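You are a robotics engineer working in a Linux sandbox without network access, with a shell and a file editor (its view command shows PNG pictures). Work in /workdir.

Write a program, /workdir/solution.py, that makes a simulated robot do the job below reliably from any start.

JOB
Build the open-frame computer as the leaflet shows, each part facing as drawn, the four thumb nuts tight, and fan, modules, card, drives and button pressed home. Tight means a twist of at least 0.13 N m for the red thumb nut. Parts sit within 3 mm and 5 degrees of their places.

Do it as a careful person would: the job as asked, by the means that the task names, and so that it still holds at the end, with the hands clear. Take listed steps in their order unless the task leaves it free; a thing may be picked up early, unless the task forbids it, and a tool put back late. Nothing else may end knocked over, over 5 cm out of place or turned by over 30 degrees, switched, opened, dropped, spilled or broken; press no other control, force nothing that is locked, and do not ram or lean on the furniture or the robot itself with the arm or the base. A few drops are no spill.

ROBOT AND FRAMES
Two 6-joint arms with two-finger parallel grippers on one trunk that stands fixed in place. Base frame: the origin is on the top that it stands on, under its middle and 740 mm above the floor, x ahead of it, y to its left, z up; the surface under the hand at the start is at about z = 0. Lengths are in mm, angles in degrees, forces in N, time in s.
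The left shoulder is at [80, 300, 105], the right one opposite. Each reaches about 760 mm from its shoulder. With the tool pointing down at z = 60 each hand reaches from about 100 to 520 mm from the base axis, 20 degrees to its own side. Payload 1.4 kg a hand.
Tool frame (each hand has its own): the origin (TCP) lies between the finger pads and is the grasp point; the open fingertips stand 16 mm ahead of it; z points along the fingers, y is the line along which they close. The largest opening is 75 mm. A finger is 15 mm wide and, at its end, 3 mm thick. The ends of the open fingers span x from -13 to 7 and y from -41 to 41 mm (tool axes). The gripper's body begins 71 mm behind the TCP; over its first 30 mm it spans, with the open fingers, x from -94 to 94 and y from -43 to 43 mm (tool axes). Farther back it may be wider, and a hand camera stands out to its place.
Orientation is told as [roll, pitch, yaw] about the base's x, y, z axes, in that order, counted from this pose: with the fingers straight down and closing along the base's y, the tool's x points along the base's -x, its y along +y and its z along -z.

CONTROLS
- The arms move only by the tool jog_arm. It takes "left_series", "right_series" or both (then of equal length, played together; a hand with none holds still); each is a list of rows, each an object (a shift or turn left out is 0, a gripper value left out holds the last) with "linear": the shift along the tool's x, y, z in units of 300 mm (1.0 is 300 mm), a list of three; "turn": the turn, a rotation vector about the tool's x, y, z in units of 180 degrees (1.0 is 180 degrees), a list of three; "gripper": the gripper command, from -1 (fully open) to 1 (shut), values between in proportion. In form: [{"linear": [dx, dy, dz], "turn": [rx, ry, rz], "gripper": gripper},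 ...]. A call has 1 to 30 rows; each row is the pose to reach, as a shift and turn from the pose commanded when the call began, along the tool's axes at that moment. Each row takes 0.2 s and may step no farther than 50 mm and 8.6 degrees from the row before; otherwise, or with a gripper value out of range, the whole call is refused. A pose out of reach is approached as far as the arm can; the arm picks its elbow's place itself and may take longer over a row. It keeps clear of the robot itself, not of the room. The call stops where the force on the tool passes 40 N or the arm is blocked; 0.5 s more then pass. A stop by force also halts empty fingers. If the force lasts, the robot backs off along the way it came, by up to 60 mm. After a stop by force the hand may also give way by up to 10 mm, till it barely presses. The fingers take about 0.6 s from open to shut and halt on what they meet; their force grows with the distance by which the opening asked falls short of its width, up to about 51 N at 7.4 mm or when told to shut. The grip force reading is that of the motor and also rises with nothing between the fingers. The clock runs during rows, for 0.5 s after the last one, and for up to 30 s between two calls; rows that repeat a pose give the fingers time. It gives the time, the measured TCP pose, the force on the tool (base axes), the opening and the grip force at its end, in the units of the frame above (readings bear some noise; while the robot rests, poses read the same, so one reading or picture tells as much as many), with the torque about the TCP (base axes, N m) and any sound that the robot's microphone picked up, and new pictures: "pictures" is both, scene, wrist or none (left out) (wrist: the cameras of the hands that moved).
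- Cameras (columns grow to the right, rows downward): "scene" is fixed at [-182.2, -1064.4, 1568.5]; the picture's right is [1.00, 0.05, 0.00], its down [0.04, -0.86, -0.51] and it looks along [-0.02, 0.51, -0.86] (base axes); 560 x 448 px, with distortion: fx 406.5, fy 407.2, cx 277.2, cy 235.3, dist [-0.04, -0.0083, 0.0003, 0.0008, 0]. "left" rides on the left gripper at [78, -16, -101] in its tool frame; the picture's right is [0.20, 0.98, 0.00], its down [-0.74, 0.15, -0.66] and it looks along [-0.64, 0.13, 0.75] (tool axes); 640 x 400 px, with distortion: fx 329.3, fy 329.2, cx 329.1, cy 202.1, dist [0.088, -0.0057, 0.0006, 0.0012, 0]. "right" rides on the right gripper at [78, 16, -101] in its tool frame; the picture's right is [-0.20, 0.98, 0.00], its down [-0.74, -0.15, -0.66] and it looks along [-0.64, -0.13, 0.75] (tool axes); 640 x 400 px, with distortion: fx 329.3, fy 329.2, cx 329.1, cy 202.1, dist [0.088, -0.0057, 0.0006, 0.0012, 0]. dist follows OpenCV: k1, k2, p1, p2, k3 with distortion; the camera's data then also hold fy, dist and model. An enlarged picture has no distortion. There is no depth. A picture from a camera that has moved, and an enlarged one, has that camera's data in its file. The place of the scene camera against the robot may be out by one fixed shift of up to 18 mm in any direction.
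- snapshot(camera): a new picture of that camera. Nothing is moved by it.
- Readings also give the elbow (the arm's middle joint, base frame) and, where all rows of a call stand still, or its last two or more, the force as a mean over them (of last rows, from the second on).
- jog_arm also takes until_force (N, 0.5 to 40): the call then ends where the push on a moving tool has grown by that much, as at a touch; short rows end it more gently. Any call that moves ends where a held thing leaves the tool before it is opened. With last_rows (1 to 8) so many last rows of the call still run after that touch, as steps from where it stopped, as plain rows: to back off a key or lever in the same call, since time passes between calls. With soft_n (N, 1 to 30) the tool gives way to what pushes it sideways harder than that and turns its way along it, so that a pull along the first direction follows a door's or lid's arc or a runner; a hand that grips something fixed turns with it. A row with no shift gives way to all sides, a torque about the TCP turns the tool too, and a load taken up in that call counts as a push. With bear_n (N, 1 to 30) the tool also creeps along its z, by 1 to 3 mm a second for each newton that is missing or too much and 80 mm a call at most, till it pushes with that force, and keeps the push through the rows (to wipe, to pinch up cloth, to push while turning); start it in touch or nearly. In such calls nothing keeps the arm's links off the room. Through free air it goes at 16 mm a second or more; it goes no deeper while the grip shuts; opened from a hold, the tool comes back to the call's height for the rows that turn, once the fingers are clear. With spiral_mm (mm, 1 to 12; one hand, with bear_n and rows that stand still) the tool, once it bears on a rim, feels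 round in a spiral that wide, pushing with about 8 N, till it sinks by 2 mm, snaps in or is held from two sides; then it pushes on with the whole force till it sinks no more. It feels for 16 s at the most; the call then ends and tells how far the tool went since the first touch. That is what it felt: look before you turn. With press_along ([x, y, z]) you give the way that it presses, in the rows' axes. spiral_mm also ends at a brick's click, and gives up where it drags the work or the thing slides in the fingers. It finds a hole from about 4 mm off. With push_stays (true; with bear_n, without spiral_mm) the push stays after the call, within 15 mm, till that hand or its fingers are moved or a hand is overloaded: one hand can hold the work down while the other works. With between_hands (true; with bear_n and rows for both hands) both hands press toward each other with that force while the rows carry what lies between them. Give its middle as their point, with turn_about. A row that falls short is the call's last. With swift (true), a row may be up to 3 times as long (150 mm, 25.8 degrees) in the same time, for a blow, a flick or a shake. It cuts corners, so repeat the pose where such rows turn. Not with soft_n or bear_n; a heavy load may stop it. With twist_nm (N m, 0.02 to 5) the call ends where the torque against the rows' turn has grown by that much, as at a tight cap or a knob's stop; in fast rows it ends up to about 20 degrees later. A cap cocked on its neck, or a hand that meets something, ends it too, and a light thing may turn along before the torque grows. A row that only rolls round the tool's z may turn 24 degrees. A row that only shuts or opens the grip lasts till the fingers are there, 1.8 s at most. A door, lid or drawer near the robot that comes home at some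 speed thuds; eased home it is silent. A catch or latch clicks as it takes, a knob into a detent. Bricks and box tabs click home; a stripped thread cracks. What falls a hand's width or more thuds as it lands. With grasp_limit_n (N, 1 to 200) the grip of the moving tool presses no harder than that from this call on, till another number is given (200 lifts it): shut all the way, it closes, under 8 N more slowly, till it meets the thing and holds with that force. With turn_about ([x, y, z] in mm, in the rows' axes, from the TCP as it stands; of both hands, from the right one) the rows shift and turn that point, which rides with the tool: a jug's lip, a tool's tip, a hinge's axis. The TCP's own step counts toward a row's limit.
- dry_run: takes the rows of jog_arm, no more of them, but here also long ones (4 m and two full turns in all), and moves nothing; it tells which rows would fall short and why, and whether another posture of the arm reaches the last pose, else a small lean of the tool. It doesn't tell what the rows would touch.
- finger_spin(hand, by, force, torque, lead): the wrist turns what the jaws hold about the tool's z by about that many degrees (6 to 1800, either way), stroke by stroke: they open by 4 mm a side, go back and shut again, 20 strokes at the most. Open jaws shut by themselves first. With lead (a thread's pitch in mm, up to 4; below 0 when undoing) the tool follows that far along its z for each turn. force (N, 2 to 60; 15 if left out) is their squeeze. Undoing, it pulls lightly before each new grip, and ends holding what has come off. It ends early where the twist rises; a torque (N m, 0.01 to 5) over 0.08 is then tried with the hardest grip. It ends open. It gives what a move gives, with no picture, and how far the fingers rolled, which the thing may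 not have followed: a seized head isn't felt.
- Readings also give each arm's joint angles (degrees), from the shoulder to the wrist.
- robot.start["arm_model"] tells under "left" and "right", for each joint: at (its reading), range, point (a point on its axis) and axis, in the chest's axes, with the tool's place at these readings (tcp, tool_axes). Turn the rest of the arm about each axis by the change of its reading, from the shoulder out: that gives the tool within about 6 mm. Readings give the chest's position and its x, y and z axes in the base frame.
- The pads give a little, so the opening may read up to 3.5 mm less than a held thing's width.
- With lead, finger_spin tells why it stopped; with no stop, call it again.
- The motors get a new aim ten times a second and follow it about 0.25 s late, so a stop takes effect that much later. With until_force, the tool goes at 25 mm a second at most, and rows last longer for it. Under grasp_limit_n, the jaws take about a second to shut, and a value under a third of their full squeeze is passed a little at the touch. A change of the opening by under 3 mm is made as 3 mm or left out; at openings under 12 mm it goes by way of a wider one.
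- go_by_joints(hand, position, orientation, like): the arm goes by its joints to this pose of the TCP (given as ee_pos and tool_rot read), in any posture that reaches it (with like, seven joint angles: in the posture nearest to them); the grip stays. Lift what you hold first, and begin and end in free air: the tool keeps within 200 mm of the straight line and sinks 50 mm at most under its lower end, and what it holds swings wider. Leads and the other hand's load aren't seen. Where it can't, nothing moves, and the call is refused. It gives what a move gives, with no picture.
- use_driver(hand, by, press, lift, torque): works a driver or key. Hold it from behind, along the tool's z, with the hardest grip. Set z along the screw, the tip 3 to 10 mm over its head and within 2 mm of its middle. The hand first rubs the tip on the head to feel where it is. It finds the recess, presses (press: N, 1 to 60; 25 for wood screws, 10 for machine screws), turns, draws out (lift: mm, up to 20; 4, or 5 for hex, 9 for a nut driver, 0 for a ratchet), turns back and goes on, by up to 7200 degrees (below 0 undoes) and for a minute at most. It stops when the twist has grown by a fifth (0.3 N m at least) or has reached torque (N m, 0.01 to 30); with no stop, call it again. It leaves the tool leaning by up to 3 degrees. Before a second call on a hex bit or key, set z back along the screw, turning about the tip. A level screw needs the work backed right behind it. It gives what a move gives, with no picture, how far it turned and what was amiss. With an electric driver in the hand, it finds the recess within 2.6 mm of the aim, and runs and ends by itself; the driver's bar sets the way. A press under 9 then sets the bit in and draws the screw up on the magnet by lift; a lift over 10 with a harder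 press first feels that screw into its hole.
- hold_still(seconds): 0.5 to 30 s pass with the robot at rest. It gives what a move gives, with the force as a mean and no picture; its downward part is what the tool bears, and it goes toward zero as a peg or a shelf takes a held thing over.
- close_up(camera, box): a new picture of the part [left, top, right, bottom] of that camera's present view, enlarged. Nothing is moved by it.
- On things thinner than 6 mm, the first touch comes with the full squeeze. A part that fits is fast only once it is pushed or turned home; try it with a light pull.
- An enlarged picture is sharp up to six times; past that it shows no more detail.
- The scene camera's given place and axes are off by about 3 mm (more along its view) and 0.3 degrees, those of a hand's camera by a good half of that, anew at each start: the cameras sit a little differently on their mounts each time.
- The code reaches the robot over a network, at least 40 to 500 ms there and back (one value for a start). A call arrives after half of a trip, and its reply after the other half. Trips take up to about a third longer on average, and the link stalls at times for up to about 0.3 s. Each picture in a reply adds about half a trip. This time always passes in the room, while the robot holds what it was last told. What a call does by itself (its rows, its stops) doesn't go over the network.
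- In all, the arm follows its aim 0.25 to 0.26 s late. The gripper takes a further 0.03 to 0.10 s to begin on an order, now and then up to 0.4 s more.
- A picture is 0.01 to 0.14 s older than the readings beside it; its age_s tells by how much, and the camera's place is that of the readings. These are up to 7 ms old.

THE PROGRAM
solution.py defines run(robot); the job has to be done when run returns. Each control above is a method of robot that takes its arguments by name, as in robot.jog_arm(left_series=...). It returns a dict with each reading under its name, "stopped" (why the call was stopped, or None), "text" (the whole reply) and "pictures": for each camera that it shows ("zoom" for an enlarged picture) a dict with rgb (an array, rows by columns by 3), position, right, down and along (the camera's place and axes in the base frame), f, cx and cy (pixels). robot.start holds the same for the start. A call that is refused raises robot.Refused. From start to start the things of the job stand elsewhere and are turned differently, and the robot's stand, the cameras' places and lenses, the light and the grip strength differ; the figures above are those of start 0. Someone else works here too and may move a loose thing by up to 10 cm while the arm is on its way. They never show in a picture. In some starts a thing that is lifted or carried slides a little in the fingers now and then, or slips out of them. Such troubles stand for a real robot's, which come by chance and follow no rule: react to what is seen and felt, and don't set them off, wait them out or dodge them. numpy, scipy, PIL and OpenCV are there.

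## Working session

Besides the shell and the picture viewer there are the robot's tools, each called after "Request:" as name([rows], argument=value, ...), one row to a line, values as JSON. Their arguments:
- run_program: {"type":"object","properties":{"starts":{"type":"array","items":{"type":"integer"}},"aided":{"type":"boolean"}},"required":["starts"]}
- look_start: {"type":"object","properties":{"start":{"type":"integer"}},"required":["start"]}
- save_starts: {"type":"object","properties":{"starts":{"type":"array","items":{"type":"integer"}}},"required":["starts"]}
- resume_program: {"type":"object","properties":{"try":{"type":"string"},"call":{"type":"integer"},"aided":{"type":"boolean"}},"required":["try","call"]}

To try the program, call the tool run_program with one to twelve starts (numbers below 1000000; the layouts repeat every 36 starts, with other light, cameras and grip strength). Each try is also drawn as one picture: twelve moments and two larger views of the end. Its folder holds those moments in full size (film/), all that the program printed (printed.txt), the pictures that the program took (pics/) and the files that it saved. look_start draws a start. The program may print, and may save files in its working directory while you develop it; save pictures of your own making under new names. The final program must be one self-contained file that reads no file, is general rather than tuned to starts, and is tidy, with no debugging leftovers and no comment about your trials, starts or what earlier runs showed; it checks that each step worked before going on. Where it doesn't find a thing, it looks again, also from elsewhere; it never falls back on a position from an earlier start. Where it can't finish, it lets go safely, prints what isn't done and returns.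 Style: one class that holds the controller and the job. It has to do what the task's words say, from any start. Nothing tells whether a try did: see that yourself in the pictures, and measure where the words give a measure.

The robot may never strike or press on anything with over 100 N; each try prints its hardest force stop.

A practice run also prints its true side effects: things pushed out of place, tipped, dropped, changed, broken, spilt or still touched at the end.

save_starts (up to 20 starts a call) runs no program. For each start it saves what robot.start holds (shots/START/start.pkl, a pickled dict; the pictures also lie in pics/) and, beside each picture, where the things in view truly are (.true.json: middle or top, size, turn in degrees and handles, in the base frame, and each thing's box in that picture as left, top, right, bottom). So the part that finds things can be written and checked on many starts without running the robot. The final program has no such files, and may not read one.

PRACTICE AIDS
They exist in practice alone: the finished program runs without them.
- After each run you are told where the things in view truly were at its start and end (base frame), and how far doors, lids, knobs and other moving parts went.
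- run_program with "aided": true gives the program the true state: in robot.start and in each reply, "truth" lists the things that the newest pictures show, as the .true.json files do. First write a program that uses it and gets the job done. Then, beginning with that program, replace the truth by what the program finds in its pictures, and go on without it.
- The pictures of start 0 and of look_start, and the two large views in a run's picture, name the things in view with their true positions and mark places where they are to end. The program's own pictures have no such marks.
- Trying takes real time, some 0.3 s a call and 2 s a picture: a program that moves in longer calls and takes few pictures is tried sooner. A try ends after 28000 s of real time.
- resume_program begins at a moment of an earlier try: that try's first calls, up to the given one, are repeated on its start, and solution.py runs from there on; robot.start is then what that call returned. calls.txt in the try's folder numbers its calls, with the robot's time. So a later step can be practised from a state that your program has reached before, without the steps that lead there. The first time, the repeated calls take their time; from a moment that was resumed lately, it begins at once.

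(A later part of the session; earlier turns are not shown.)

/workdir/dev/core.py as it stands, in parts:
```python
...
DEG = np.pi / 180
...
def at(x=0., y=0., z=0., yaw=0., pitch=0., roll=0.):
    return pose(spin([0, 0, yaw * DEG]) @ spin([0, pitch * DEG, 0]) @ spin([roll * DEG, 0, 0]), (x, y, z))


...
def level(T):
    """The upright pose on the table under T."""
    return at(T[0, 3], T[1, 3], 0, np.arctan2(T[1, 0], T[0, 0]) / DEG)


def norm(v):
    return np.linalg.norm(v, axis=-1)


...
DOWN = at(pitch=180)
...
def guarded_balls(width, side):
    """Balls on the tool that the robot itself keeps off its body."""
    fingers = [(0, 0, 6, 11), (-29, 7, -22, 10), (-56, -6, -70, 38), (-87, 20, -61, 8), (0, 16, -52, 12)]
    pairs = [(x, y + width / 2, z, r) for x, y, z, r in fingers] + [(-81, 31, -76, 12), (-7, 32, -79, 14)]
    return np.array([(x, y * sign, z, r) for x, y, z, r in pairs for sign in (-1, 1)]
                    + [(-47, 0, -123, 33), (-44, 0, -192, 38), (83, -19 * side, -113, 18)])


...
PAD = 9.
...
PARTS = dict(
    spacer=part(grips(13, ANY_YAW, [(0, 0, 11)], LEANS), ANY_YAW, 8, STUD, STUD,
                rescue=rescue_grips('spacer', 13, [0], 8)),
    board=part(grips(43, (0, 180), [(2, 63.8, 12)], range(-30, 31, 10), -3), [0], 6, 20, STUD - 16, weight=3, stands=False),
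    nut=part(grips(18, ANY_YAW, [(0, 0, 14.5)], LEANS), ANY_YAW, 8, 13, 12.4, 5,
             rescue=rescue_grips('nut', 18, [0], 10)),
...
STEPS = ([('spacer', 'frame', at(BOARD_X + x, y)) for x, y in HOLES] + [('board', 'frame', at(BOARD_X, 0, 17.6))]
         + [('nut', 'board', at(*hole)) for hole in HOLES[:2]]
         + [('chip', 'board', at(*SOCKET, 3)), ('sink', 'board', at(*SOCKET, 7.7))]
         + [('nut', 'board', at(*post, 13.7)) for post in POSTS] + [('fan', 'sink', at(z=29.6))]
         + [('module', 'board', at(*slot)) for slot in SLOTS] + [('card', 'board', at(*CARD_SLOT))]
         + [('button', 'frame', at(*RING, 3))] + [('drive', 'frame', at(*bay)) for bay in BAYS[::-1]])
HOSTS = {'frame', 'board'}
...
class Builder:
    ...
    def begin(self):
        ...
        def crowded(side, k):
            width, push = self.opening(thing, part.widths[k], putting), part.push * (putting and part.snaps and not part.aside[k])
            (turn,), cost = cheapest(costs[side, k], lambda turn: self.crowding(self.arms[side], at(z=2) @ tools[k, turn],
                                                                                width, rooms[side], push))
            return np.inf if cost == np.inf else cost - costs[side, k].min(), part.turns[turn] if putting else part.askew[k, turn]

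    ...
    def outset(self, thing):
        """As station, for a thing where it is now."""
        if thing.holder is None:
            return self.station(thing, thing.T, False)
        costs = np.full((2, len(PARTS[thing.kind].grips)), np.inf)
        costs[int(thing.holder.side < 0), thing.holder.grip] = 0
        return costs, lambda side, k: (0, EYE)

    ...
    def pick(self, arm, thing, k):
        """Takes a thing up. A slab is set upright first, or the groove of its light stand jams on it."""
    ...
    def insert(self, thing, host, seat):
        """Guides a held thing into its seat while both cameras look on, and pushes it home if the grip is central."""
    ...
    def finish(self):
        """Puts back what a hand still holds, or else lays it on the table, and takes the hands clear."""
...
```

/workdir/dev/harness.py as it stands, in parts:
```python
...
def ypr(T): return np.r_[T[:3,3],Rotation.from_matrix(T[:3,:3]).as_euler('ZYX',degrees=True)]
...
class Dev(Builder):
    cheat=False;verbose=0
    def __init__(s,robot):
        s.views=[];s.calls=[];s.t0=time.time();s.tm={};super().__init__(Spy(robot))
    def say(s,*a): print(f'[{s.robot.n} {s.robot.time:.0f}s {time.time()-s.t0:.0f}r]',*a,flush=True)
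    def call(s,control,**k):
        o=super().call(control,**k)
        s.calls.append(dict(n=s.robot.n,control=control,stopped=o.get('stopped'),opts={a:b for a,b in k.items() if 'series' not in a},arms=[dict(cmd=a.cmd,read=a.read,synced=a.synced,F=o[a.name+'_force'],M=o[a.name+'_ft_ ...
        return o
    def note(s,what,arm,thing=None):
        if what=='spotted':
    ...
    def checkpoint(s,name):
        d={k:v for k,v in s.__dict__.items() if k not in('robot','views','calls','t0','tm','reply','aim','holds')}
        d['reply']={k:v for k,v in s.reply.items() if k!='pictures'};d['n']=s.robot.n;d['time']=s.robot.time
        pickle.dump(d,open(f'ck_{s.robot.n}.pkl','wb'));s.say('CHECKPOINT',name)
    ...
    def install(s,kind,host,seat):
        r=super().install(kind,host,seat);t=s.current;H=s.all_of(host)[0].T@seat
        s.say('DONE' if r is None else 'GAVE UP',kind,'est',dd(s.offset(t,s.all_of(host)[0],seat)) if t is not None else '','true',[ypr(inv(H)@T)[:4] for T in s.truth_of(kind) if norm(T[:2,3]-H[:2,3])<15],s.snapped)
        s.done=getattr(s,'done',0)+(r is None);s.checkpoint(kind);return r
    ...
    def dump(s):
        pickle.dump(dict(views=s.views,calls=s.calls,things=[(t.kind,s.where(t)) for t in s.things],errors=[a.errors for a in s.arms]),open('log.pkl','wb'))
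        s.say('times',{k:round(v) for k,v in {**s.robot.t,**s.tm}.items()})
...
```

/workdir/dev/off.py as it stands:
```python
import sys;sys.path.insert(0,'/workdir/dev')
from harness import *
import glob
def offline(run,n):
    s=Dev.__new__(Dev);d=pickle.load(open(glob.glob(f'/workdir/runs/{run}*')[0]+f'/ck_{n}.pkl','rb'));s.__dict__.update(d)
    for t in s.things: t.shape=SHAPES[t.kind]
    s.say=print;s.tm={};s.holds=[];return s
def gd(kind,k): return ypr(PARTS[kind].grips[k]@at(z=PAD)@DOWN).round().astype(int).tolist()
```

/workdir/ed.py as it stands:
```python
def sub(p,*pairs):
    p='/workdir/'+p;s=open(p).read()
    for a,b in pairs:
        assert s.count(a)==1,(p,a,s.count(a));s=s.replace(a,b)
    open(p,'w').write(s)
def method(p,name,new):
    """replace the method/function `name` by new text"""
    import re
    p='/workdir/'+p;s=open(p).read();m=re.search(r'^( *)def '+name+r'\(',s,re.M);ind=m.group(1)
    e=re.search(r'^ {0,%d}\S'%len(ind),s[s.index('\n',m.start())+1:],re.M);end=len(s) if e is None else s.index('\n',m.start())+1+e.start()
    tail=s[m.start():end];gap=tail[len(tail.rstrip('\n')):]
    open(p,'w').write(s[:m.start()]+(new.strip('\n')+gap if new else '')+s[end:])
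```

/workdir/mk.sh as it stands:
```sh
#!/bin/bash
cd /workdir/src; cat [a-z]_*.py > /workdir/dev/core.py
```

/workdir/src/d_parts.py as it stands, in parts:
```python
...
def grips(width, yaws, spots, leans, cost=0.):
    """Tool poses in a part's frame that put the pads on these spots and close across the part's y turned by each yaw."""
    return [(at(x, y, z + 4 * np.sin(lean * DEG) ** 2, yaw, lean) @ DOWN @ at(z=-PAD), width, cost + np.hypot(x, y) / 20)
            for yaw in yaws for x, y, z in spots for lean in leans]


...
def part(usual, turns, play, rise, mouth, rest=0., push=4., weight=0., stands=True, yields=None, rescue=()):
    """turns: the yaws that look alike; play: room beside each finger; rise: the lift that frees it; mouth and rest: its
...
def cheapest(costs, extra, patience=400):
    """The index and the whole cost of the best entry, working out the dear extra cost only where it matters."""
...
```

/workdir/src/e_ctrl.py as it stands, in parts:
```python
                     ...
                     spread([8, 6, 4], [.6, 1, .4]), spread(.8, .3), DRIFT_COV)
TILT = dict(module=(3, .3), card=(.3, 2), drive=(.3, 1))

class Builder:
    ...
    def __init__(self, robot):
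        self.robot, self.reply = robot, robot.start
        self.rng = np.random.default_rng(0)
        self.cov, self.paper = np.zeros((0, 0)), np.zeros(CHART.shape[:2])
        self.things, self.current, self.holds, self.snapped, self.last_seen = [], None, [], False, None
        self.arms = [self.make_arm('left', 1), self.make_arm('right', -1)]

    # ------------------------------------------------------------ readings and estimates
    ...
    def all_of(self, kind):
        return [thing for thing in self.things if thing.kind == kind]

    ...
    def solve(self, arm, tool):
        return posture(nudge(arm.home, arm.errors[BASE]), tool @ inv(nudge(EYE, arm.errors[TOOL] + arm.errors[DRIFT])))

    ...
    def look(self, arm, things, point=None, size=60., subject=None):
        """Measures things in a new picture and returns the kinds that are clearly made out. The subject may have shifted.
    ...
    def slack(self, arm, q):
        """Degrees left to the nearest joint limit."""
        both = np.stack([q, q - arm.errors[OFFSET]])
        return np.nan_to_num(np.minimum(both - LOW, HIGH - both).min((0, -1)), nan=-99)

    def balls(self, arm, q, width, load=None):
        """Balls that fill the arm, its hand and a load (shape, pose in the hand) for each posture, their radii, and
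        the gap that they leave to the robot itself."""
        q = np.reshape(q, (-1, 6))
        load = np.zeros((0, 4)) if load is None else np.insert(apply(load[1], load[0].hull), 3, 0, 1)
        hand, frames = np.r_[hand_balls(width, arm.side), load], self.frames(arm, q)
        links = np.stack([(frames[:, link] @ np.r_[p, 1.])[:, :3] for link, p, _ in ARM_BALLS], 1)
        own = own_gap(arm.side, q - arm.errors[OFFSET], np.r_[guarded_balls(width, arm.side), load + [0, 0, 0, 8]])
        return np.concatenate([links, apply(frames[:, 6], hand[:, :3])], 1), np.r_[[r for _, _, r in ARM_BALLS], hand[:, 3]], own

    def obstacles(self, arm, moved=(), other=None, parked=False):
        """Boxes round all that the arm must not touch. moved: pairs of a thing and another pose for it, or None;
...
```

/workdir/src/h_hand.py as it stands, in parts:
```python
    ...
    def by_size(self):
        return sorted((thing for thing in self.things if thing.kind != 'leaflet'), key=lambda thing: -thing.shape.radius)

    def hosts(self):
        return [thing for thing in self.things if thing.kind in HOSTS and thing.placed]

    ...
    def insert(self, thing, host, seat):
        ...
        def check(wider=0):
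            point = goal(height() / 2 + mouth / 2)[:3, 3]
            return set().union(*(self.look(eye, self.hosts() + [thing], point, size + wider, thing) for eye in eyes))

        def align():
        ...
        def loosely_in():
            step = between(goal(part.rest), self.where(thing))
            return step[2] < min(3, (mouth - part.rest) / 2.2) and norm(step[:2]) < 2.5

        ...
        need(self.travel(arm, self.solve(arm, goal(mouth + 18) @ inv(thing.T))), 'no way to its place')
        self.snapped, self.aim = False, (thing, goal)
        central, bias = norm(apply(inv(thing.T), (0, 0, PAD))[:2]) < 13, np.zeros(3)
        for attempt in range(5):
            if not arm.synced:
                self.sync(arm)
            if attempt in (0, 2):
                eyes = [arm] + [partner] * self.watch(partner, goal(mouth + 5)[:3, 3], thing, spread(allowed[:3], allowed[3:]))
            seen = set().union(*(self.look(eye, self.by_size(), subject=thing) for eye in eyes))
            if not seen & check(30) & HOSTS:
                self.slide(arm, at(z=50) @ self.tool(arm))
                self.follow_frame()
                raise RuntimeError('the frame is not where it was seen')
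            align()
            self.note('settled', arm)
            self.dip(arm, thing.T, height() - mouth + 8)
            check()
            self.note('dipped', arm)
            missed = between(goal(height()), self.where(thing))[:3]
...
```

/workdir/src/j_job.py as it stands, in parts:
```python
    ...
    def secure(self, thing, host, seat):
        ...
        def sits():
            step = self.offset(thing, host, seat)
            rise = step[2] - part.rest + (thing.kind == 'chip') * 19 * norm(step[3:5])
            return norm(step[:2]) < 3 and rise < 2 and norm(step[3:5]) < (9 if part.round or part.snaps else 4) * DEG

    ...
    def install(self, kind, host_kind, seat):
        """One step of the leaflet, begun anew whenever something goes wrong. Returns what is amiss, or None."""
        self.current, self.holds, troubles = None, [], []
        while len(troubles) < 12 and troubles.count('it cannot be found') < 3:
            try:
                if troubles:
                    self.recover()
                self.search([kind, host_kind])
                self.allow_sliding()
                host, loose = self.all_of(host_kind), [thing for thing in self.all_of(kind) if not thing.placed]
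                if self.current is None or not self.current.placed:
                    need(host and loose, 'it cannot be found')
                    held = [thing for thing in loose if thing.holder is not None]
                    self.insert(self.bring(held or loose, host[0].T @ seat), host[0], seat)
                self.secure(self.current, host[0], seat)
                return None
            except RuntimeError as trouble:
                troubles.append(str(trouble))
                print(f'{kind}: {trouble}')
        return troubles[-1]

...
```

```bash
cd /workdir && python - <<'E'
from ed import *
sub('src/h_hand.py',
("            return set().union(*(self.look(eye, self.hosts() + [thing], point, size + wider, thing) for eye in eyes))\n",
 '''            return [self.look(eye, self.hosts() + [thing], point, size + wider, thing) for eye in eyes]

        def in_sight():
            """Whether the frame or the board is made out from afar and closely, and by a camera that knows the thing's place."""
            wide, close = [self.look(eye, self.by_size(), subject=thing) for eye in eyes], check(30)
            linked = any(seen & HOSTS and (eye is arm or thing.kind in seen) for eye, seen in zip(eyes, map(set.union, wide, close)))
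            return linked and set.union(*wide) & set.union(*close) & HOSTS
'''),
('''            seen = set().union(*(self.look(eye, self.by_size(), subject=thing) for eye in eyes))
            if not seen & check(30) & HOSTS:
''','''            if not in_sight():
'''),
("            return step[2] < min(3, (mouth - part.rest) / 2.2) and","            return -3.5 - part.rest < step[2] < min(3, (mouth - part.rest) / 2.2) and"))
sub('src/j_job.py',("            return norm(step[:2]) < 3 and rise < 2 and norm(step[3:5]) < (9 if part.round or part.snaps else 4) * DEG",
"            slant = 9 if part.round or part.snaps else 4\n            return norm(step[:2]) < 3 and step[2] > -3.5 and rise < 2 and norm(step[3:5]) < slant * DEG"))
E
./mk.sh; grep -v "poised\|shut\|turned\|settled\|dipped\|released\|CHECK\|fingers" runs/048_start87/log.txt | cut -c1-200 | head -64
```

```text
[43 100s 141r] NO ROUTE left [-81.83 -18.97  18.88  74.16   1.61  73.73] [-110.71  -18.58   18.52   73.7     1.91   73.79]
[109 248s 312r] NO ROUTE right [ 82.65 -16.86  18.39  72.77  -2.03 -73.34] [110.25 -17.11  18.12  72.95  -1.82 -74.36]
[175 400s 497r] NO ROUTE left [-78.28 -13.68  13.55  73.86   0.61  42.33] [-106.74  -13.83   13.17   74.28    0.69   42.73]
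[274 607s 662r] NO ROUTE right [ 79.45 -12.11  12.54  73.66  -0.85 -41.76] [107.55 -12.32  12.71  73.5   -0.79 -42.63]
[275 608s 662r] NO ROUTE right [ 79.48 -12.11  12.55  73.66  -0.85 -41.74] [107.01 -10.02  10.07  73.66   2.57  15.4 ]
[304 660s 694r] NO ROUTE right [-90.66 -12.21  11.77  74.17   0.04  16.25] [ 97.62 -18.81  19.66  73.4    5.03  81.62]
[333 719s 749r] WAY spacer [167. -96.   0.] 2.0 [('left', 33, [0, 0, 11, 30, 10, 0])] 
[396 832s 816r]   down spacer [-0.1  -0.18  0.35  0.07  0.05  0.03] F [2.0, 2.6, 7.4] w 11.0 v96
[400 837s 820r] DONE spacer est [-0.13 -0.21  0.41  0.24 -0.06  0.03] true [array([0.38, 5.58, 0.27, 3.28])] False
[400 837s 828r] WAY spacer [ 103.  -14. -104.] 1.1 [('left', 32, [0, 0, 11, 30, 0, 0])] 
[448 921s 871r]   down spacer [-0.58 -0.02  0.06 -0.08  0.18 -0.17] F [1.2, 1.1, 1.3] w 11.8 v117
[452 926s 873r] DONE spacer est [-0.65  0.19  0.01  0.06  0.1  -0.16] true [array([-0.27,  4.34,  0.02,  6.35])] False
[452 926s 876r] WAY spacer [ 134. -155.   -5.] 1.2 [('left', 252, [0, 0, 11, -75, -10, 0])] 
[511 1023s 933r]   down spacer [-0.62  0.57  0.46 -0.16  0.06 -0.08] F [-0.9, -0.1, 7.8] w 11.0 v140
[515 1028s 936r] DONE spacer est [-0.4   0.24  0.25 -0.04 -0.14 -0.09] true [array([  1.41,   4.78,  -0.11, -63.69])] False
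[515 1028s 949r] WAY spacer [ 70.  10. -91.] inf [('left', 0, [0, 0, 14, 0, -60, 0])] 
spacer: it is out of reach
[529 1071s 984r] WAY spacer [70. 11.  3.] inf [('left', 0, [0, 0, 14, 0, -60, 0])] 
spacer: it is out of reach
[542 1105s 1016r] WAY spacer [70. 10. 61.] inf [('left', 0, [0, 0, 14, 0, -60, 0])] 
spacer: it is out of reach
[555 1139s 1048r] WAY spacer [70. 10. 85.] inf [('left', 0, [0, 0, 14, 0, -60, 0])] 
spacer: it is out of reach
[568 1177s 1076r] WAY spacer [  69.   11. -143.] inf [('left', 0, [0, 0, 14, 0, -60, 0])] 
spacer: it is out of reach
[581 1212s 1102r] WAY spacer [ 70.  10. 178.] 77.2 [('right', 335, [-4, 0, 8, 0, -35, 0])] 
[626 1300s 1149r]   down spacer [ 0.16 -0.6   0.37  0.14 -0.3   0.08] F [-1.1, -1.3, 6.6] w 11.4 v170
[629 1304s 1152r] DONE spacer est [ 0.65 -0.62  1.    0.04 -0.41  0.07] true [array([ -0.45,   6.5 ,   0.27, -12.73])] False
[629 1304s 1152r] WAY board [174. 505. -89.] 1.9 [('left', 10, [2, 64, 12, 180, 0, 0])] 
  STOP 646 jog_arm stopped in row 6 (left hand): the held thing left the tool; the commanded pose is now the measured one
[658 1360s 1183r] WAY board [169. 508. -89.] 1.9 [('left', 10, [2, 64, 12, 180, 0, 0])] 
[717 1452s 1250r]   down board [ 0.48 -0.72  0.62 -0.09 -0.01 -0.08] F [1.2, -0.6, 6.2] w 42.6 v199
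[721 1458s 1256r] DONE board est [ 0.5  -0.74  0.84 -0.    0.05 -0.14] true [array([0.78, 4.85, 0.12, 0.26])] False
[721 1458s 1270r] WAY nut [350. 233.  75.] 2.5 [('left', 7, [0, 0, 15, 0, 10, 0])] 
[781 1565s 1335r]   down nut [-0.16 -0.17  4.62  3.85  6.15 -3.04] F [0.8, 1.3, 4.0] w 15.6 v222
[1073 2002s 1632r] DONE nut est [-0.03 -0.75  0.96  0.38  0.16 -3.05] true [array([ -0.25,   7.25,  -0.18, 118.36])] False
[1073 2002s 1637r] WAY nut [-14. 171.  71.] 1.0 [('left', 240, [0, 0, 14, -90, 0, 0])] 
[1123 2083s 1694r]   down nut [ 0.36  0.23  4.22  1.23  2.45 -4.34] F [-2.3, 0.3, 1.0] w 16.0 v262
[1228 2300s 1831r] DONE nut est [ 0.68  0.49 -0.09  0.05  0.01 -4.32] true [array([  -0.48,    6.52,   -0.18, -117.61])] False
[1228 2300s 1831r] WAY chip [285. -29. -90.] 1.5 [('left', 15, [0, 0, 9, 90, -5, 0])] 
[1283 2380s 1886r]   down chip [ 0.04 -0.14  0.15 -3.41  1.45 -0.48] F [-1.7, 1.3, 6.0] w 30.8 v291
[1287 2387s 1892r] DONE chip est [ 0.11  0.    0.03 -0.25  0.06 -0.54] true [array([-0.43,  5.75, -0.17, -0.58])] False
[1287 2387s 1892r] WAY sink [ 273. -183.  109.] 2.2 [('left', 17, [0, 0, 22, 180, -20, 0])] 
sink: it is not where it was seen
[1336 2479s 1941r] WAY sink [ 229. -129.  110.] 1.7 [('left', 18, [0, 0, 22, 180, -10, 0])] 
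[1393 2578s 2008r]   down sink [ 0.72  0.58  0.14 -0.31  0.03  0.15] F [0.9, 0.7, 3.5] w 55.5 v328
[1397 2585s 2014r] DONE sink est [0.59 0.62 0.15 0.02 0.16 0.09] true [array([-0.28,  4.52, -0.82,  0.4 ])] False
[1397 2585s 2019r] WAY nut [377.  -7.  72.] 1.8 [('left', 136, [0, 0, 14, 150, 0, 0])] 
[1458 2688s 2077r]   down nut [ 0.24  0.09  4.9  -0.21 -0.35  7.19] F [-0.4, 0.2, 0.5] w 16.7 v351
[1596 2940s 2214r] DONE nut est [0.14 0.02 0.56 0.15 0.18 7.2 ] true [array([  -0.12,    6.01,    0.1 , -171.62])] False
[1596 2940s 2215r] WAY nut [478. -97.  77.] 2.6 [('right', 16, [0, 0, 16, 15, -30, 0])] 
[1631 3001s 2251r]   down nut [-0.63 -0.4   5.35  0.91  0.94 -1.99] F [-1.9, -3.3, 1.3] w 16.7 v372
[1720 3198s 2359r] DONE nut est [-0.19  0.08  0.8   0.04  0.19 -2.  ] true [array([  -0.71,    5.8 ,    0.29, -148.51])] False
[1781 3320s 2420r] NO ROUTE left [-60.11  -3.63   5.67  72.01  -0.06  44.02] [-89.79 -13.83  13.86  73.62   0.7   42.86]
[1782 3321s 2420r] NO ROUTE left [-60.11  -3.63   5.67  72.01  -0.06  44.02] [-118.68  -14.51   13.91   73.7     1.15   42.58]
[1844 3427s 2474r] WAY fan [215. 784.  17.] 2.1 [('left', 5, [0, 0, 10, 0, -20, 0])] 
  KEY 1887 heard snap
[1889 3507s 2522r]   down fan [ 0.09 -0.18  0.16 -0.33 -0.74 -0.11] F [-3.6, -4.1, 5.5] w 54.7 v425
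[1893 3512s 2527r] DONE fan est [-0.12 -0.23  0.21  0.08 -0.06 -0.13] true [array([ 0.61, -5.63, -0.42, 89.37])] True
[1893 3512s 2528r] WAY module [368. 545. -79.] 4.8 [('left', 104, [0, 0, 26, 0, 0, 0])] 
Traceback (most recent call last):
  File "/workdir/dev/harness.py", line 114, in job
    if s.install(*st) is not None: break
       ~~~~~~~~~^^^^^
```

```bash
cd /workdir && grep -n "def guarded_balls" -A40 src/b_shapes.py | cut -c1-190; cat > /tmp/t.py <<'E'
import sys;sys.path.insert(0,'/workdir/dev')
from off import *
s=offline('048_start87',515);t=[t for t in s.all_of('spacer') if not t.placed][0];print(ypr(t.T))
rows=[]
for arm in s.arms:
    room=s.obstacles(arm,[(t,t.T)],parked=True)
    for yaw in range(0,360,5):
        for lean in range(-70,71,5):
            T=level(t.T)@grips(13,[yaw],[(0,0,11)],[lean])[0][0]
            q=s.solve(arm,np.array([T,T@at(z=-20),T@at(z=-40),at(z=31)@T]));sl=s.slack(arm,q)
            if sl[0]>0 and sl.min()>-10:
                own=s.balls(arm,q,29)[2];c,r,_=s.balls(arm,q,29)
                g=[gap(room,p[2:],r[2:]) for p in c]
                rows.append((min(sl.min()-2.5,2*own.min(),min(g)),arm.name,yaw,lean,sl.round(1),own.round(1),np.round(g,1)))
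for r in sorted(rows,key=lambda r:-r[0])[:14]: print(np.round(r[0],1),*r[1:])
E
python /tmp/t.py; cat /tmp/rep1.txt
```

```text
[ 69.9   10.25   0.02 -91.12  -0.    -0.01]
-0.4 right 110 25 [20.1 15.5 10.9 13.9] [ 1.  14.9 29.7 12. ] [-0.4  7.6 15.6 -0.4]
-0.6 right 105 25 [22.6 18.  13.4 16.3] [-0.3 13.7 28.6 10.8] [ 0.4  8.6 16.8  0.4]
-0.8 right 105 30 [19.6 15.  10.3 13.5] [-0.4 14.6 30.6 10.6] [ 1.2 10.3 27.8 11.9]
-0.9 right 115 25 [17.6 13.1  8.4 11.5] [ 2.3 16.  30.8 13.2] [-0.9  6.8 14.5 -0.9]
-1.3 right 120 25 [15.3 10.7  6.   9.3] [ 3.6 17.1 31.7 14.3] [-1.3  6.1 13.5 -1.3]
-1.3 right 130 25 [11.1  6.4  1.6  5.1] [ 4.5 16.9 30.  12.3] [-1.3  5.3 11.8 -1.3]
-1.4 right 125 25 [13.2  8.5  3.7  7.1] [ 4.9 17.8 30.9 13.4] [-1.4  5.6 12.6 -1.4]
-2.2 left 95 35 [30.3 25.2 20.3 23.7] [-1.1 14.4 31.   9.8] [-1.8 10.5 22.2 20.3]
-2.2 left 95 30 [32.1 27.1 22.2 25.3] [-1.1 13.6 29.4  9.9] [ 2.9 10.5 27.7 16.5]
-2.3 left 95 25 [33.6 28.7 23.9 26.7] [-1.2 12.6 27.3 10. ] [ 3.  10.6 21.5  4.7]
-2.9 left 90 25 [30.9 26.1 21.4 24.2] [-1.5 12.2 26.8  9.6] [ 3.  10.8 20.1  3.2]
-3.0 right 135 25 [ 9.2  4.5 -0.5  3.3] [ 3.5 15.9 29.1 11.2] [-1.   5.1 11.2 -1. ]
-3.0 right 155 20 [ 9.2  4.5 -0.5  3.1] [-0.5 10.4 21.7  7.1] [-2.9  0.1  3.2 -2.9]
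-3.1 left 270 -35 [7.6 5.  2.5 7.4] [-1.5 14.5 31.2  9.9] [ 3.9 10.7 27.8 15.9]
```

```bash
cd /workdir && grep -h -A34 "def guarded_balls" src/*.py | cut -c1-190; cat /tmp/rep1.txt; grep -n "nut: no way" -B8 -A6 runs/048_start76/log.txt | grep -v "poised\|shut" | cut -c1-200
```

```text
def guarded_balls(width, side):
    """Balls on the tool that the robot itself keeps off its body."""
    fingers = [(0, 0, 6, 11), (-29, 7, -22, 10), (-56, -6, -70, 38), (-87, 20, -61, 8), (0, 16, -52, 12)]
    pairs = [(x, y + width / 2, z, r) for x, y, z, r in fingers] + [(-81, 31, -76, 12), (-7, 32, -79, 14)]
    return np.array([(x, y * sign, z, r) for x, y, z, r in pairs for sign in (-1, 1)]
                    + [(-47, 0, -123, 33), (-44, 0, -192, 38), (83, -19 * side, -113, 18)])


def off_capsule(points, radii, a, b, radius):
    """The narrowest gap between each row of balls and a capsule."""
    points, axis = points - a, np.subtract(b, a)
    return (norm(points - np.clip(points @ axis / (axis @ axis), 0, 1)[..., None] * axis) - radii).min(-1) - radius


def own_gap(side, q, balls):
    """The gap that is left, in each posture, before the robot holds balls on the tool off its upper arm, the arm's
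    foot or its mast, or before the wrist passes over that foot."""
    frames, radii = chain(EYE, q), np.r_[balls[:, 3], 41, 22]
    X = np.concatenate([apply(frames[:, 6], balls[:, :3]), apply(frames[:, 3], [(40, 0, 53), (98, 0, 83)])], 1)
    on_arm, X = (X - frames[:, 1, None, :3, 3]) @ frames[:, 1, :3, :3], X * [1, side, 1]
    return np.min([off_capsule(on_arm, radii, (-4, 0, -14), (-10, 0, 264), 41), off_capsule(on_arm, radii, (4, 0, 0), (4, 0, 44), 40),
                   off_capsule(X, radii, (-32, 0, -96), (0, 0, -8), 58), off_capsule(X, radii, (2, -77, -69), (2, 77, -69), 35),
                   off_capsule(X, radii, (-24, -295, -97), (-130, -297, 160), 22),
                   (inv(frames[:, 0]) @ frames[:, 4])[:, 0, 3] / 2 - 22], 0) - 8


ARM_BALLS = ([(1, (0, 0, z), 46) for z in (0, 70, 135, 200, 264)] + [(2, (x, 0, 60), 42) for x in (60, 120, 180, 245)]
             + [(3, (37, 0, 0), 40), (3, (74, 0, 55), 42)])

95-[814 1623s 1295r]   felt sink [-0.14 -0.42 15.31  0.59  0.41 -0.21] F [-1.5, -5.5, 0.1] w 55.7 v215
96-[816 1629s 1301r]   felt sink [-1.44 -0.38 10.55  0.62  0.65 -0.1 ] F [-0.6, -1.1, -0.8] w 55.7 v216
97-[819 1636s 1308r]   down sink [-1.59 -0.37  0.97 -0.14 -0.24 -0.21] F [0.8, 2.5, -2.5] w 55.7 v217
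98-[822 1643s 1311r]   released sink [-1.6  -0.08  0.84  0.09 -0.56  0.07] F [0.5, 1.6, 0.0] w 62.6 v218
99-[822 1643s 1311r] DONE sink est [-1.6  -0.08  0.84  0.09 -0.56  0.07] true [] False
100-[822 1643s 1311r] CHECKPOINT sink
101-[822 1643s 1313r] WAY nut [ 139. -421.   80.] 3.5 [('right', 158, [0, 0, 16, 180, -40, 0])] 
102-[823 1647s 1313r] NO ROUTE right [ 63.46  32.01 -20.29  48.05  10.88 -18.67] [ -4.55 -34.39  56.7   72.92 -39.82  97.44]
103:nut: no way to it
104-[825 1650s 1316r] WAY nut [ 139. -421.   80.] 3.8 [('right', 249, [0, 0, 16, -75, -40, 0])] 
105-[826 1653s 1316r] NO ROUTE right [ 62.96  29.06 -21.29  51.53  11.21 -19.57] [ -93.9   -31.9    55.41   73.4    38.83 -101.17]
106:nut: no way to it
107-[828 1656s 1319r] WAY nut [ 139. -421.   80.] 7.5 [('right', 145, [0, 0, 16, 165, -40, 0])] 
110-[862 1720s 1355r]   settled nut [-0.51  0.25 18.28  1.49 -0.69  1.9 ] F [-0.1, -0.9, -0.6] w 15.9 v229
111-[864 1723s 1358r]   dipped nut [-0.38 -1.24  4.79  0.4  -1.23  1.91] F [-0.3, -3.2, 1.4] w 15.6 v230
112-[866 1728s 1364r]   down nut [-0.58 -1.55  4.47  0.24 -1.    1.71] F [-3.0, -7.0, -1.2] w 15.6 v231
```

```bash
cd /workdir && python - <<'E'
from ed import *
sub('src/e_ctrl.py',
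("        self.things, self.current, self.holds, self.snapped, self.last_seen = [], None, [], False, None\n",
 "        self.things, self.current, self.holds, self.snapped, self.last_seen = [], None, [], False, None\n        self.leeway = LEEWAY\n"),
("np.r_[guarded_balls(width, arm.side), load + [0, 0, 0, 8]])","np.r_[guarded_balls(width, arm.side), load + [0, 0, 0, 8]]) - self.leeway"),
("TILT = dict(","LEEWAY = 8.\nTILT = dict("))
import glob
f=[p for p in glob.glob('src/*.py') if 'def own_gap' in open(p).read()][0]
sub(f,("[:, 0, 3] / 2 - 22], 0) - 8","[:, 0, 3] / 2 - 22], 0)"))
sub('src/j_job.py',("""            try:
                if troubles:
""","""            self.leeway = max(LEEWAY - 3 * sum('reach' in trouble or 'room' in trouble for trouble in troubles), 1)
            try:
                if troubles:
"""))
s=open('dev/harness.py').read().replace("    cheat=False;verbose=0\n","    cheat=False;verbose=0;leeway=8.\n");open('dev/harness.py','w').write(s)
E
./mk.sh; grep -n "own_gap" src/*.py *.py | cut -c1-120; cat /tmp/rep1.txt; ps aux | grep replay | head -3
```

```text
src/a_geom.py:162:def own_gap(side, q, balls):
src/e_ctrl.py:273:        own = own_gap(arm.side, q - arm.errors[OFFSET], np.r_[guarded_balls(width, arm.side), load + [
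agent    12013  0.0  0.0   4320  2644 ?        S    06:09   0:00 grep replay
```

```bash
cd /workdir && cat > solution.py <<'E'
import sys; sys.path.insert(0,'/workdir/dev')
from harness import *
def run(robot):
    s=Dev(robot)
    try:
        s.begin();s.checkpoint('survey')
        for st in STEPS[-3:]: s.install(*st)
        for kind in ('module','card'):
            t=s.all_of(kind)[0];s.current=t;costs,crowded=s.outset(t)
            costs=costs+3*np.abs(PARTS[kind].costs-1.8)
            (side,k),cost=cheapest(costs,lambda *h:crowded(*h)[0]);s.say(kind,side,ypr(PARTS[kind].grips[k]@at(z=PAD)@DOWN).round(),cost)
            s.pick(s.arms[side],t,k);s.finish()
    except Exception:
        import traceback;traceback.print_exc(file=sys.stdout)
    finally: s.dump()
E
pkill -f replay.py; cat /tmp/rep1.txt
```

```text
(no output)
```

Request:
run_program(starts=[77,74], aided=true)

```text
start 77: the program ran to its end; ended at 1054 s after 620 calls; force stops 0; side effects: none; picture: runs/049_start77/film.png
truly, at the start (base frame, mm): open frame middle [333.0, -254.0, 23.0], turned -101.0 degrees; green motherboard middle [317.0, 60.0, 36.0], turned -89.0 degrees; white spacer middle [152.0, -536.0, 8.0], turned 118.0 degrees; cpu chip middle [413.0, -510.0, 16.0], turned -79.0 degrees; heat sink middle [241.0, -526.0, 18.0], turned -69.0 degrees; red thumb nut middle [340.0, -614.0, 10.0], turned 7.0 degrees; red thumb nut middle [435.0, -616.0, 10.0], turned 17.0 degrees; red thumb nut middle [266.0, -642.0, 10.0], turned -66.0 degrees; heat sink fan middle [149.0, 183.0, 8.0], turned -13.0 degrees; ram module middle [435.0, 45.0, 21.0], turned -90.0 degrees; ram module middle [473.0, 45.0, 21.0], turned -90.0 degrees; graphics card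 middle [376.0, -772.0, 42.0], turned -107.0 degrees; solid-state drive middle [376.0, 224.0, 54.0], turned -90.0 degrees; solid-state drive middle [376.0, 264.0, 54.0], turned -90.0 degrees; start button middle [102.0, -640.0, 12.0], turned -147.0 degrees; drive stand middle [376.0, 244.0, 11.0], turned -90.0 degrees
truly, at the end (base frame, mm): open frame middle [332.0, -255.0, 23.0], turned -101.0 degrees; green motherboard middle [317.0, 60.0, 36.0], turned -89.0 degrees; white spacer middle [481.0, -503.0, 8.0], turned 6.0 degrees; white spacer middle [152.0, -536.0, 8.0], turned 118.0 degrees; cpu chip middle [413.0, -510.0, 16.0], turned -79.0 degrees; heat sink middle [241.0, -526.0, 18.0], turned -69.0 degrees; red thumb nut middle [340.0, -614.0, 10.0], turned 7.0 degrees; red thumb nut middle [435.0, -616.0, 10.0], turned 17.0 degrees; red thumb nut middle [266.0, -642.0, 10.0], turned -66.0 degrees; heat sink fan middle [149.0, 183.0, 8.0], turned -13.0 degrees; ram module middle [435.0, 45.0, 21.0], turned -90.0 degrees; ram module middle [473.0, 45.0, 21.0], turned -90.0 degrees; graphics card middle [376.0, -773.0, 42.0], turned -107.0 degrees; solid-state drive middle [346.0, -393.0, 67.0], turned -101.0 degrees; solid-state drive middle [353.0, -354.0, 66.0], turned -101.0 degrees; start button middle [256.0, -355.0, 30.0], turned 24.0 degrees
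/workdir/dev/core.py:1928: UserWarning: Gimbal lock detected. Setting third angle to zero since it is not possible to uniquely determine all angles.
  self.note('way', way, thing)

start 74: the program ran to its end; ended at 683 s after 479 calls; force stops 0; side effects: none; picture: runs/049_start74/film.png
truly, at the start (base frame, mm): open frame middle [312.0, -70.0, 23.0], turned -89.0 degrees; green motherboard middle [269.0, 232.0, 36.0], turned -96.0 degrees; white spacer middle [360.0, -368.0, 8.0], turned -134.0 degrees; white spacer middle [382.0, -470.0, 8.0], turned -137.0 degrees; cpu chip middle [332.0, -303.0, 16.0], turned -78.0 degrees; heat sink middle [549.0, -357.0, 18.0], turned -180.0 degrees; red thumb nut middle [402.0, -298.0, 10.0], turned -14.0 degrees; red thumb nut middle [272.0, -469.0, 10.0], turned 168.0 degrees; heat sink fan middle [195.0, 391.0, 8.0], turned 96.0 degrees; ram module middle [413.0, 217.0, 21.0], turned -83.0 degrees; ram module middle [450.0, 222.0, 21.0], turned -83.0 degrees; graphics card middle [350.0, -573.0, 42.0], turned -101.0 degrees; solid-state drive middle [333.0, 426.0, 54.0], turned -103.0 degrees; solid-state drive middle [341.0, 465.0, 54.0], turned -103.0 degrees; start button middle [479.0, -114.0, 12.0], turned -137.0 degrees; module stand middle [431.0, 220.0, 5.0], turned -83.0 degrees
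truly, at the end (base frame, mm): open frame middle [312.0, -70.0, 23.0], turned -89.0 degrees; green motherboard middle [269.0, 232.0, 36.0], turned -96.0 degrees; white spacer middle [382.0, -470.0, 8.0], turned -137.0 degrees; cpu chip middle [332.0, -303.0, 16.0], turned -78.0 degrees; heat sink middle [549.0, -357.0, 18.0], turned -180.0 degrees; heat sink fan middle [195.0, 391.0, 8.0], turned 96.0 degrees; ram module middle [414.0, 215.0, 21.0], turned -83.0 degrees; ram module middle [451.0, 219.0, 21.0], turned -83.0 degrees; graphics card middle [351.0, -576.0, 42.0], turned -101.0 degrees; solid-state drive middle [353.0, -163.0, 66.0], turned -89.0 degrees; solid-state drive middle [354.0, -203.0, 66.0], turned -89.0 degrees; drive stand middle [342.0, 452.0, 11.0], turned -95.0 degrees; card stand middle [355.0, -576.0, 8.0], turned -101.0 degrees; chip stand middle [332.0, -303.0, 7.0], turned -78.0 degrees; motherboard rest middle [269.0, 232.0, 10.0], turned -96.0 degrees; module stand middle [432.0, 217.0, 5.0], turned -83.0 degrees
```

```bash
cd /workdir; for s in 77 74; do grep -v "poised\|shut\|turned\|CHECK\|fingers" runs/049_start$s/log.txt | cut -c1-170 | head -70; done
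```

```text
[43 65s 31r] NO ROUTE left [-83.63 -18.58  19.12  73.74   3.27  72.7 ] [-111.99  -18.35   19.14   73.57    3.42   72.98]
[109 167s 72r] NO ROUTE right [ 83.61 -18.29  19.05  73.61  -3.61 -72.69] [111.99 -18.35  19.14  73.57  -3.42 -72.98]
[148 227s 233r] WAY button [ 112. -639.  179.] 0.9 [('right', 6, [0, 0, 23, 0, 0, 0])] 
[183 322s 278r]   settled button [ 2.26 -0.14 19.09 -0.04 -0.66  0.18] F [0.6, 0.3, -0.4] w 25.2 v46
[186 326s 281r]   dipped button [-0.87  0.14  4.98  0.19  3.13  0.29] F [-0.8, -0.9, 0.3] w 25.2 v48
  KEY 188 heard snap
[190 333s 286r]   down button [ 0.2  -0.17  0.02 -0.01 -0.83 -0.46] F [1.6, 1.3, 3.9] w 25.2 v50
[194 339s 289r]   released button [-0.08 -0.14  0.15 -0.61  0.07 -0.45] F [1.0, 0.5, -0.6] w 34.2 v52
[194 339s 289r] DONE button est [-0.08 -0.14  0.15 -0.61  0.07 -0.45] true [] True
[194 339s 294r] WAY drive [380. 271. -89.] 15.3 [('left', 72, [0, 0, 88, 90, -10, 0]), ('right', 156, [0, -24, 18, -90, -20, -180]), ('left', 210, [0, 24, 40, 90, 90, 0])
[213 375s 312r]     stand [0.83 0.  ] [380.5 271.6  36.3 -88.9   0.2   0.1] 
[328 581s 446r]   settled drive [ 0.11  2.1  32.78  0.32 -0.12 -0.04] F [0.2, -0.2, -0.6] w 6.0 v91
[331 583s 450r]   dipped drive [-0.04 -0.08 17.48 -2.52  0.06 -0.15] F [-2.4, 1.0, -0.9] w 6.0 v93
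[335 590s 455r]   felt drive [-0.19  0.02 10.44  1.04  0.1   0.06] F [0.2, 0.9, 2.5] w 6.0 v95
  KEY 337 heard snap
[339 598s 461r]   down drive [0.   0.   0.69 0.02 0.1  0.05] F [-1.3, -0.3, 5.5] w 6.0 v97
[343 604s 465r]   released drive [-0.13 -0.19  0.47 -0.18  0.1   0.09] F [0.1, 1.0, -0.3] w 14.1 v99
[343 604s 465r] DONE drive est [-0.13 -0.19  0.47 -0.18  0.1   0.09] true [] True
[343 604s 466r] WAY drive [380. 231. -89.] 15.0 [('right', 0, [0, -24, 88, 90, -70, 0])] 
[370 657s 488r]     stand [0.   0.47] [380.5 234.7  45.  -89.2   1.3  -0.2] 
[399 708s 528r]   settled drive [ 0.07  1.61 31.23  0.57 -0.28  0.16] F [-0.4, 1.1, -1.5] w 6.0 v117
[402 710s 532r]   dipped drive [-0.    0.06 17.43 -1.93  0.57  0.11] F [-1.9, 0.9, -0.8] w 6.0 v119
[407 719s 540r]   felt drive [ 0.84  3.29  8.43  0.93 -0.46  0.29] F [-4.0, 1.2, 3.6] w 6.0 v121
[411 726s 545r]   down drive [ 1.98  3.48  6.97  0.78 -0.32 -0.2 ] F [-2.6, 0.8, 4.6] w 6.0 v123
[438 763s 579r]   settled drive [ 0.56  1.8  30.8  -0.67  0.05  0.23] F [1.2, -0.2, -0.4] w 6.0 v135
[441 766s 583r]   dipped drive [-0.66  3.07 20.69 -2.37  0.89  0.5 ] F [-2.3, 1.5, 0.7] w 6.0 v137
[445 773s 588r]   felt drive [-0.35  7.09 18.34  2.82 -0.42  0.35] F [-1.0, 1.9, 1.0] w 6.0 v139
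[449 780s 594r]   felt drive [-0.67  7.08 17.14  1.88 -0.02  0.51] F [0.0, 3.1, -1.9] w 6.0 v141
[478 821s 630r]   settled drive [ 0.41  1.23 31.49 -0.35 -0.19  0.18] F [-0.8, -0.7, -0.9] w 6.0 v153
[481 824s 634r]   dipped drive [-0.22 -0.08 18.28 -2.78  0.71  0.23] F [-1.0, 0.9, -0.7] w 6.0 v155
[486 832s 641r]   felt drive [ 1.56  4.19  8.51  1.46 -0.37  0.22] F [-2.9, 2.4, 3.7] w 6.0 v157
[490 839s 646r]   down drive [ 1.33  4.57  9.32  1.49 -0.73  0.29] F [-1.0, -0.5, -0.9] w 6.0 v159
[518 878s 677r]   settled drive [ 0.56  0.93 29.53 -0.89  0.61 -0.17] F [1.2, 0.3, -2.0] w 6.0 v171
[521 880s 681r]   dipped drive [ 0.49  0.64 19.05 -2.83  1.15 -0.2 ] F [-0.7, 0.3, -1.8] w 6.0 v173
[526 889s 688r]   felt drive [ 0.48  0.69  7.47 -1.14 -0.58  0.21] F [-6.0, 1.5, 3.7] w 6.0 v175
[530 896s 694r]   down drive [1.25 1.47 6.66 0.57 0.25 0.12] F [-2.1, 1.7, 2.4] w 6.0 v177
[534 901s 697r]   released drive [ 0.49 -0.96  6.72 -1.07  1.07 -2.87] F [-1.5, -0.6, -0.8] w 14.1 v179
[549 932s 711r]   regrip drive [ 0.76 -0.95  8.5  -0.68  0.44  0.09] F [-0.4, -0.2, 0.6] w 6.0 v183
  KEY 551 heard snap
[554 942s 717r] DONE drive est [-0.04 -1.05  1.49 -1.78  0.64  0.04] true [array([ 6.99, -9.14,  1.18, -0.48])] True
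[554 942s 717r] module 0 [-36.   0.  26.   0. -10.   0.] 1.3935655584262747
[575 976s 735r]     stand [0.78 0.  ] [480.2  50.6  23.9 -89.8   0.1   0.6] 
[589 1004s 748r] card 1 [ -0. -36.  58.  90. -40.   0.] 2.1531116311059413
[607 1030s 764r]     stand [0.82 0.  ] [ 394.  -773.7   31.8 -106.8   -1.2    0.6] 
[620 1054s 774r] times {'go_by_joints': 36, 'close_up': 125, 'jog_arm': 320, 'dry_run': 15, 'snapshot': 49, 'route': 7, 'fit': 55}
[43 53s 28r] NO ROUTE left [-83.46 -18.39  19.03  73.77   3.33  72.75] [-111.99  -18.35   19.14   73.57    3.42   72.98]
[109 136s 66r] NO ROUTE right [ 83.64 -18.41  19.15  73.51  -3.57 -72.54] [111.99 -18.35  19.14  73.57  -3.42 -72.98]
[148 188s 246r] WAY button [ 478. -122. -136.] 1.3 [('right', 160, [0, 0, 24, 180, -20, 0])] 
[183 268s 285r]   settled button [-1.52 -1.28 19.13 -0.71  0.4  -3.58] F [0.9, 0.0, -0.1] w 25.3 v46
[186 271s 288r]   dipped button [ 0.33  0.08  5.78  0.99 -2.26 -3.68] F [0.4, -1.1, 0.6] w 25.3 v48
  KEY 188 heard snap
[190 278s 294r]   down button [-0.15  0.04  0.04 -0.37  0.74  0.58] F [0.3, 1.0, 2.8] w 25.3 v50
[194 282s 296r]   released button [ 0.01  0.13 -0.04  0.32 -0.22  0.58] F [0.1, 0.5, 0.2] w 34.3 v52
[194 282s 296r] DONE button est [ 0.01  0.13 -0.04  0.32 -0.22  0.58] true [] True
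[194 282s 297r] WAY drive [ 343.  425. -104.] 7.1 [('left', 62, [0, 0, 88, 90, -60, 0])] 
[215 312s 313r]     stand [0. 0.] [ 344.5  426.    38.3 -104.     0.2    0.4] 
[235 340s 335r]   settled drive [ 0.81  0.57 29.15 -0.22 -0.77 -0.05] F [-1.3, 5.0, -2.6] w 6.1 v66
[238 343s 338r]   dipped drive [ 1.49  1.53 23.34 -0.19 -0.29  0.09] F [-1.0, 7.3, -1.0] w 6.1 v68
[241 347s 342r]   felt drive [ 1.6   1.55 23.33 -0.21 -0.17  0.21] F [-2.1, 6.5, 0.1] w 6.1 v70
[244 352s 346r]   felt drive [ 1.61  1.64 23.36 -0.15 -0.15  0.24] F [-0.5, 3.5, 2.4] w 6.1 v72
[267 374s 369r]   settled drive [ 0.57 -0.11 33.58 -0.33  0.46 -0.08] F [-0.1, -0.6, -0.2] w 6.1 v84
[270 376s 373r]   dipped drive [-1.11  0.59 21.77 -0.61  1.91 -0.11] F [-1.3, 2.7, 0.2] w 6.1 v86
  STOP 274 jog_arm stopped in row 8 (left hand): the arm was blocked; the commanded pose is now the measured one
  KEY 274 heard snap
[276 384s 379r]   down drive [-2.04  2.31 -0.61  0.3   0.75  0.18] F [-1.0, -0.4, 4.1] w 6.1 v88
[280 387s 384r]   released drive [-1.94  2.25 -0.62  0.36  0.14  0.24] F [-0.1, 5.9, -2.8] w 14.1 v90
[280 387s 384r] DONE drive est [-1.94  2.25 -0.62  0.36  0.14  0.24] true [array([-4.19,  1.48,  0.25,  1.39])] True
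[280 387s 384r] WAY drive [ 353.  464. -104.] 10.2 [('left', 30, [0, -12, 88, 90, -70, 0])] 
[302 422s 400r]     stand [0 0] [364.7 462.7  43.2 -97.4   0.8   3.7] 
drive: its place is out of reach with this grip
[302 422s 405r] WAY drive [365. 463. -97.] 14.7 [('left', 30, [0, -12, 88, 90, -70, 0]), ('right', 225, [0, 24, 64, 90, -70, 180]), ('left', 169, [0, 0, 18, 90, 40, -180]
[403 578s 523r]   settled drive [-0.04  1.1  30.52  0.37  0.17  0.03] F [0.6, 0.2, -0.3] w 6.1 v129
[406 580s 527r]   dipped drive [ 0.04 -0.41 17.37 -1.85 -0.5   0.02] F [-1.0, 0.1, -1.1] w 6.1 v131
[410 586s 532r]   felt drive [-0.23 -0.33 10.9   1.02  0.41  0.03] F [0.5, 0.2, 2.4] w 6.1 v133
  KEY 412 heard snap
[414 592s 537r]   down drive [ 0.06 -0.14  0.3  -0.16  0.06 -0.05] F [-2.0, 1.0, 3.7] w 6.1 v135
[418 597s 541r]   released drive [-0.   -0.22  0.57 -0.13  0.07 -0.  ] F [0.2, 0.2, -0.1] w 14.1 v137
[418 597s 541r] DONE drive est [-0.   -0.22  0.57 -0.13  0.07 -0.  ] true [array([-3.2 ,  1.88,  0.28,  1.52])] True
[418 597s 541r] module 0 [-36.   0.  26. 180.  -0.   0.] 1.1952689599258977
[438 626s 558r]     stand [0.76 0.  ] [458.9 216.9  23.2 -84.   -1.5   0.1] 
[451 646s 570r] card 1 [ -0. -36.  58.  90. -10.   0.] 1.1790503038559021
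[466 663s 582r]     stand [0.82 0.35] [ 344.6 -581.6   28.1 -102.    -0.4    0.4] 
[479 683s 593r] times {'go_by_joints': 30, 'close_up': 78, 'jog_arm': 199, 'dry_run': 10, 'snapshot': 40, 'route': 9, 'fit': 45}
```

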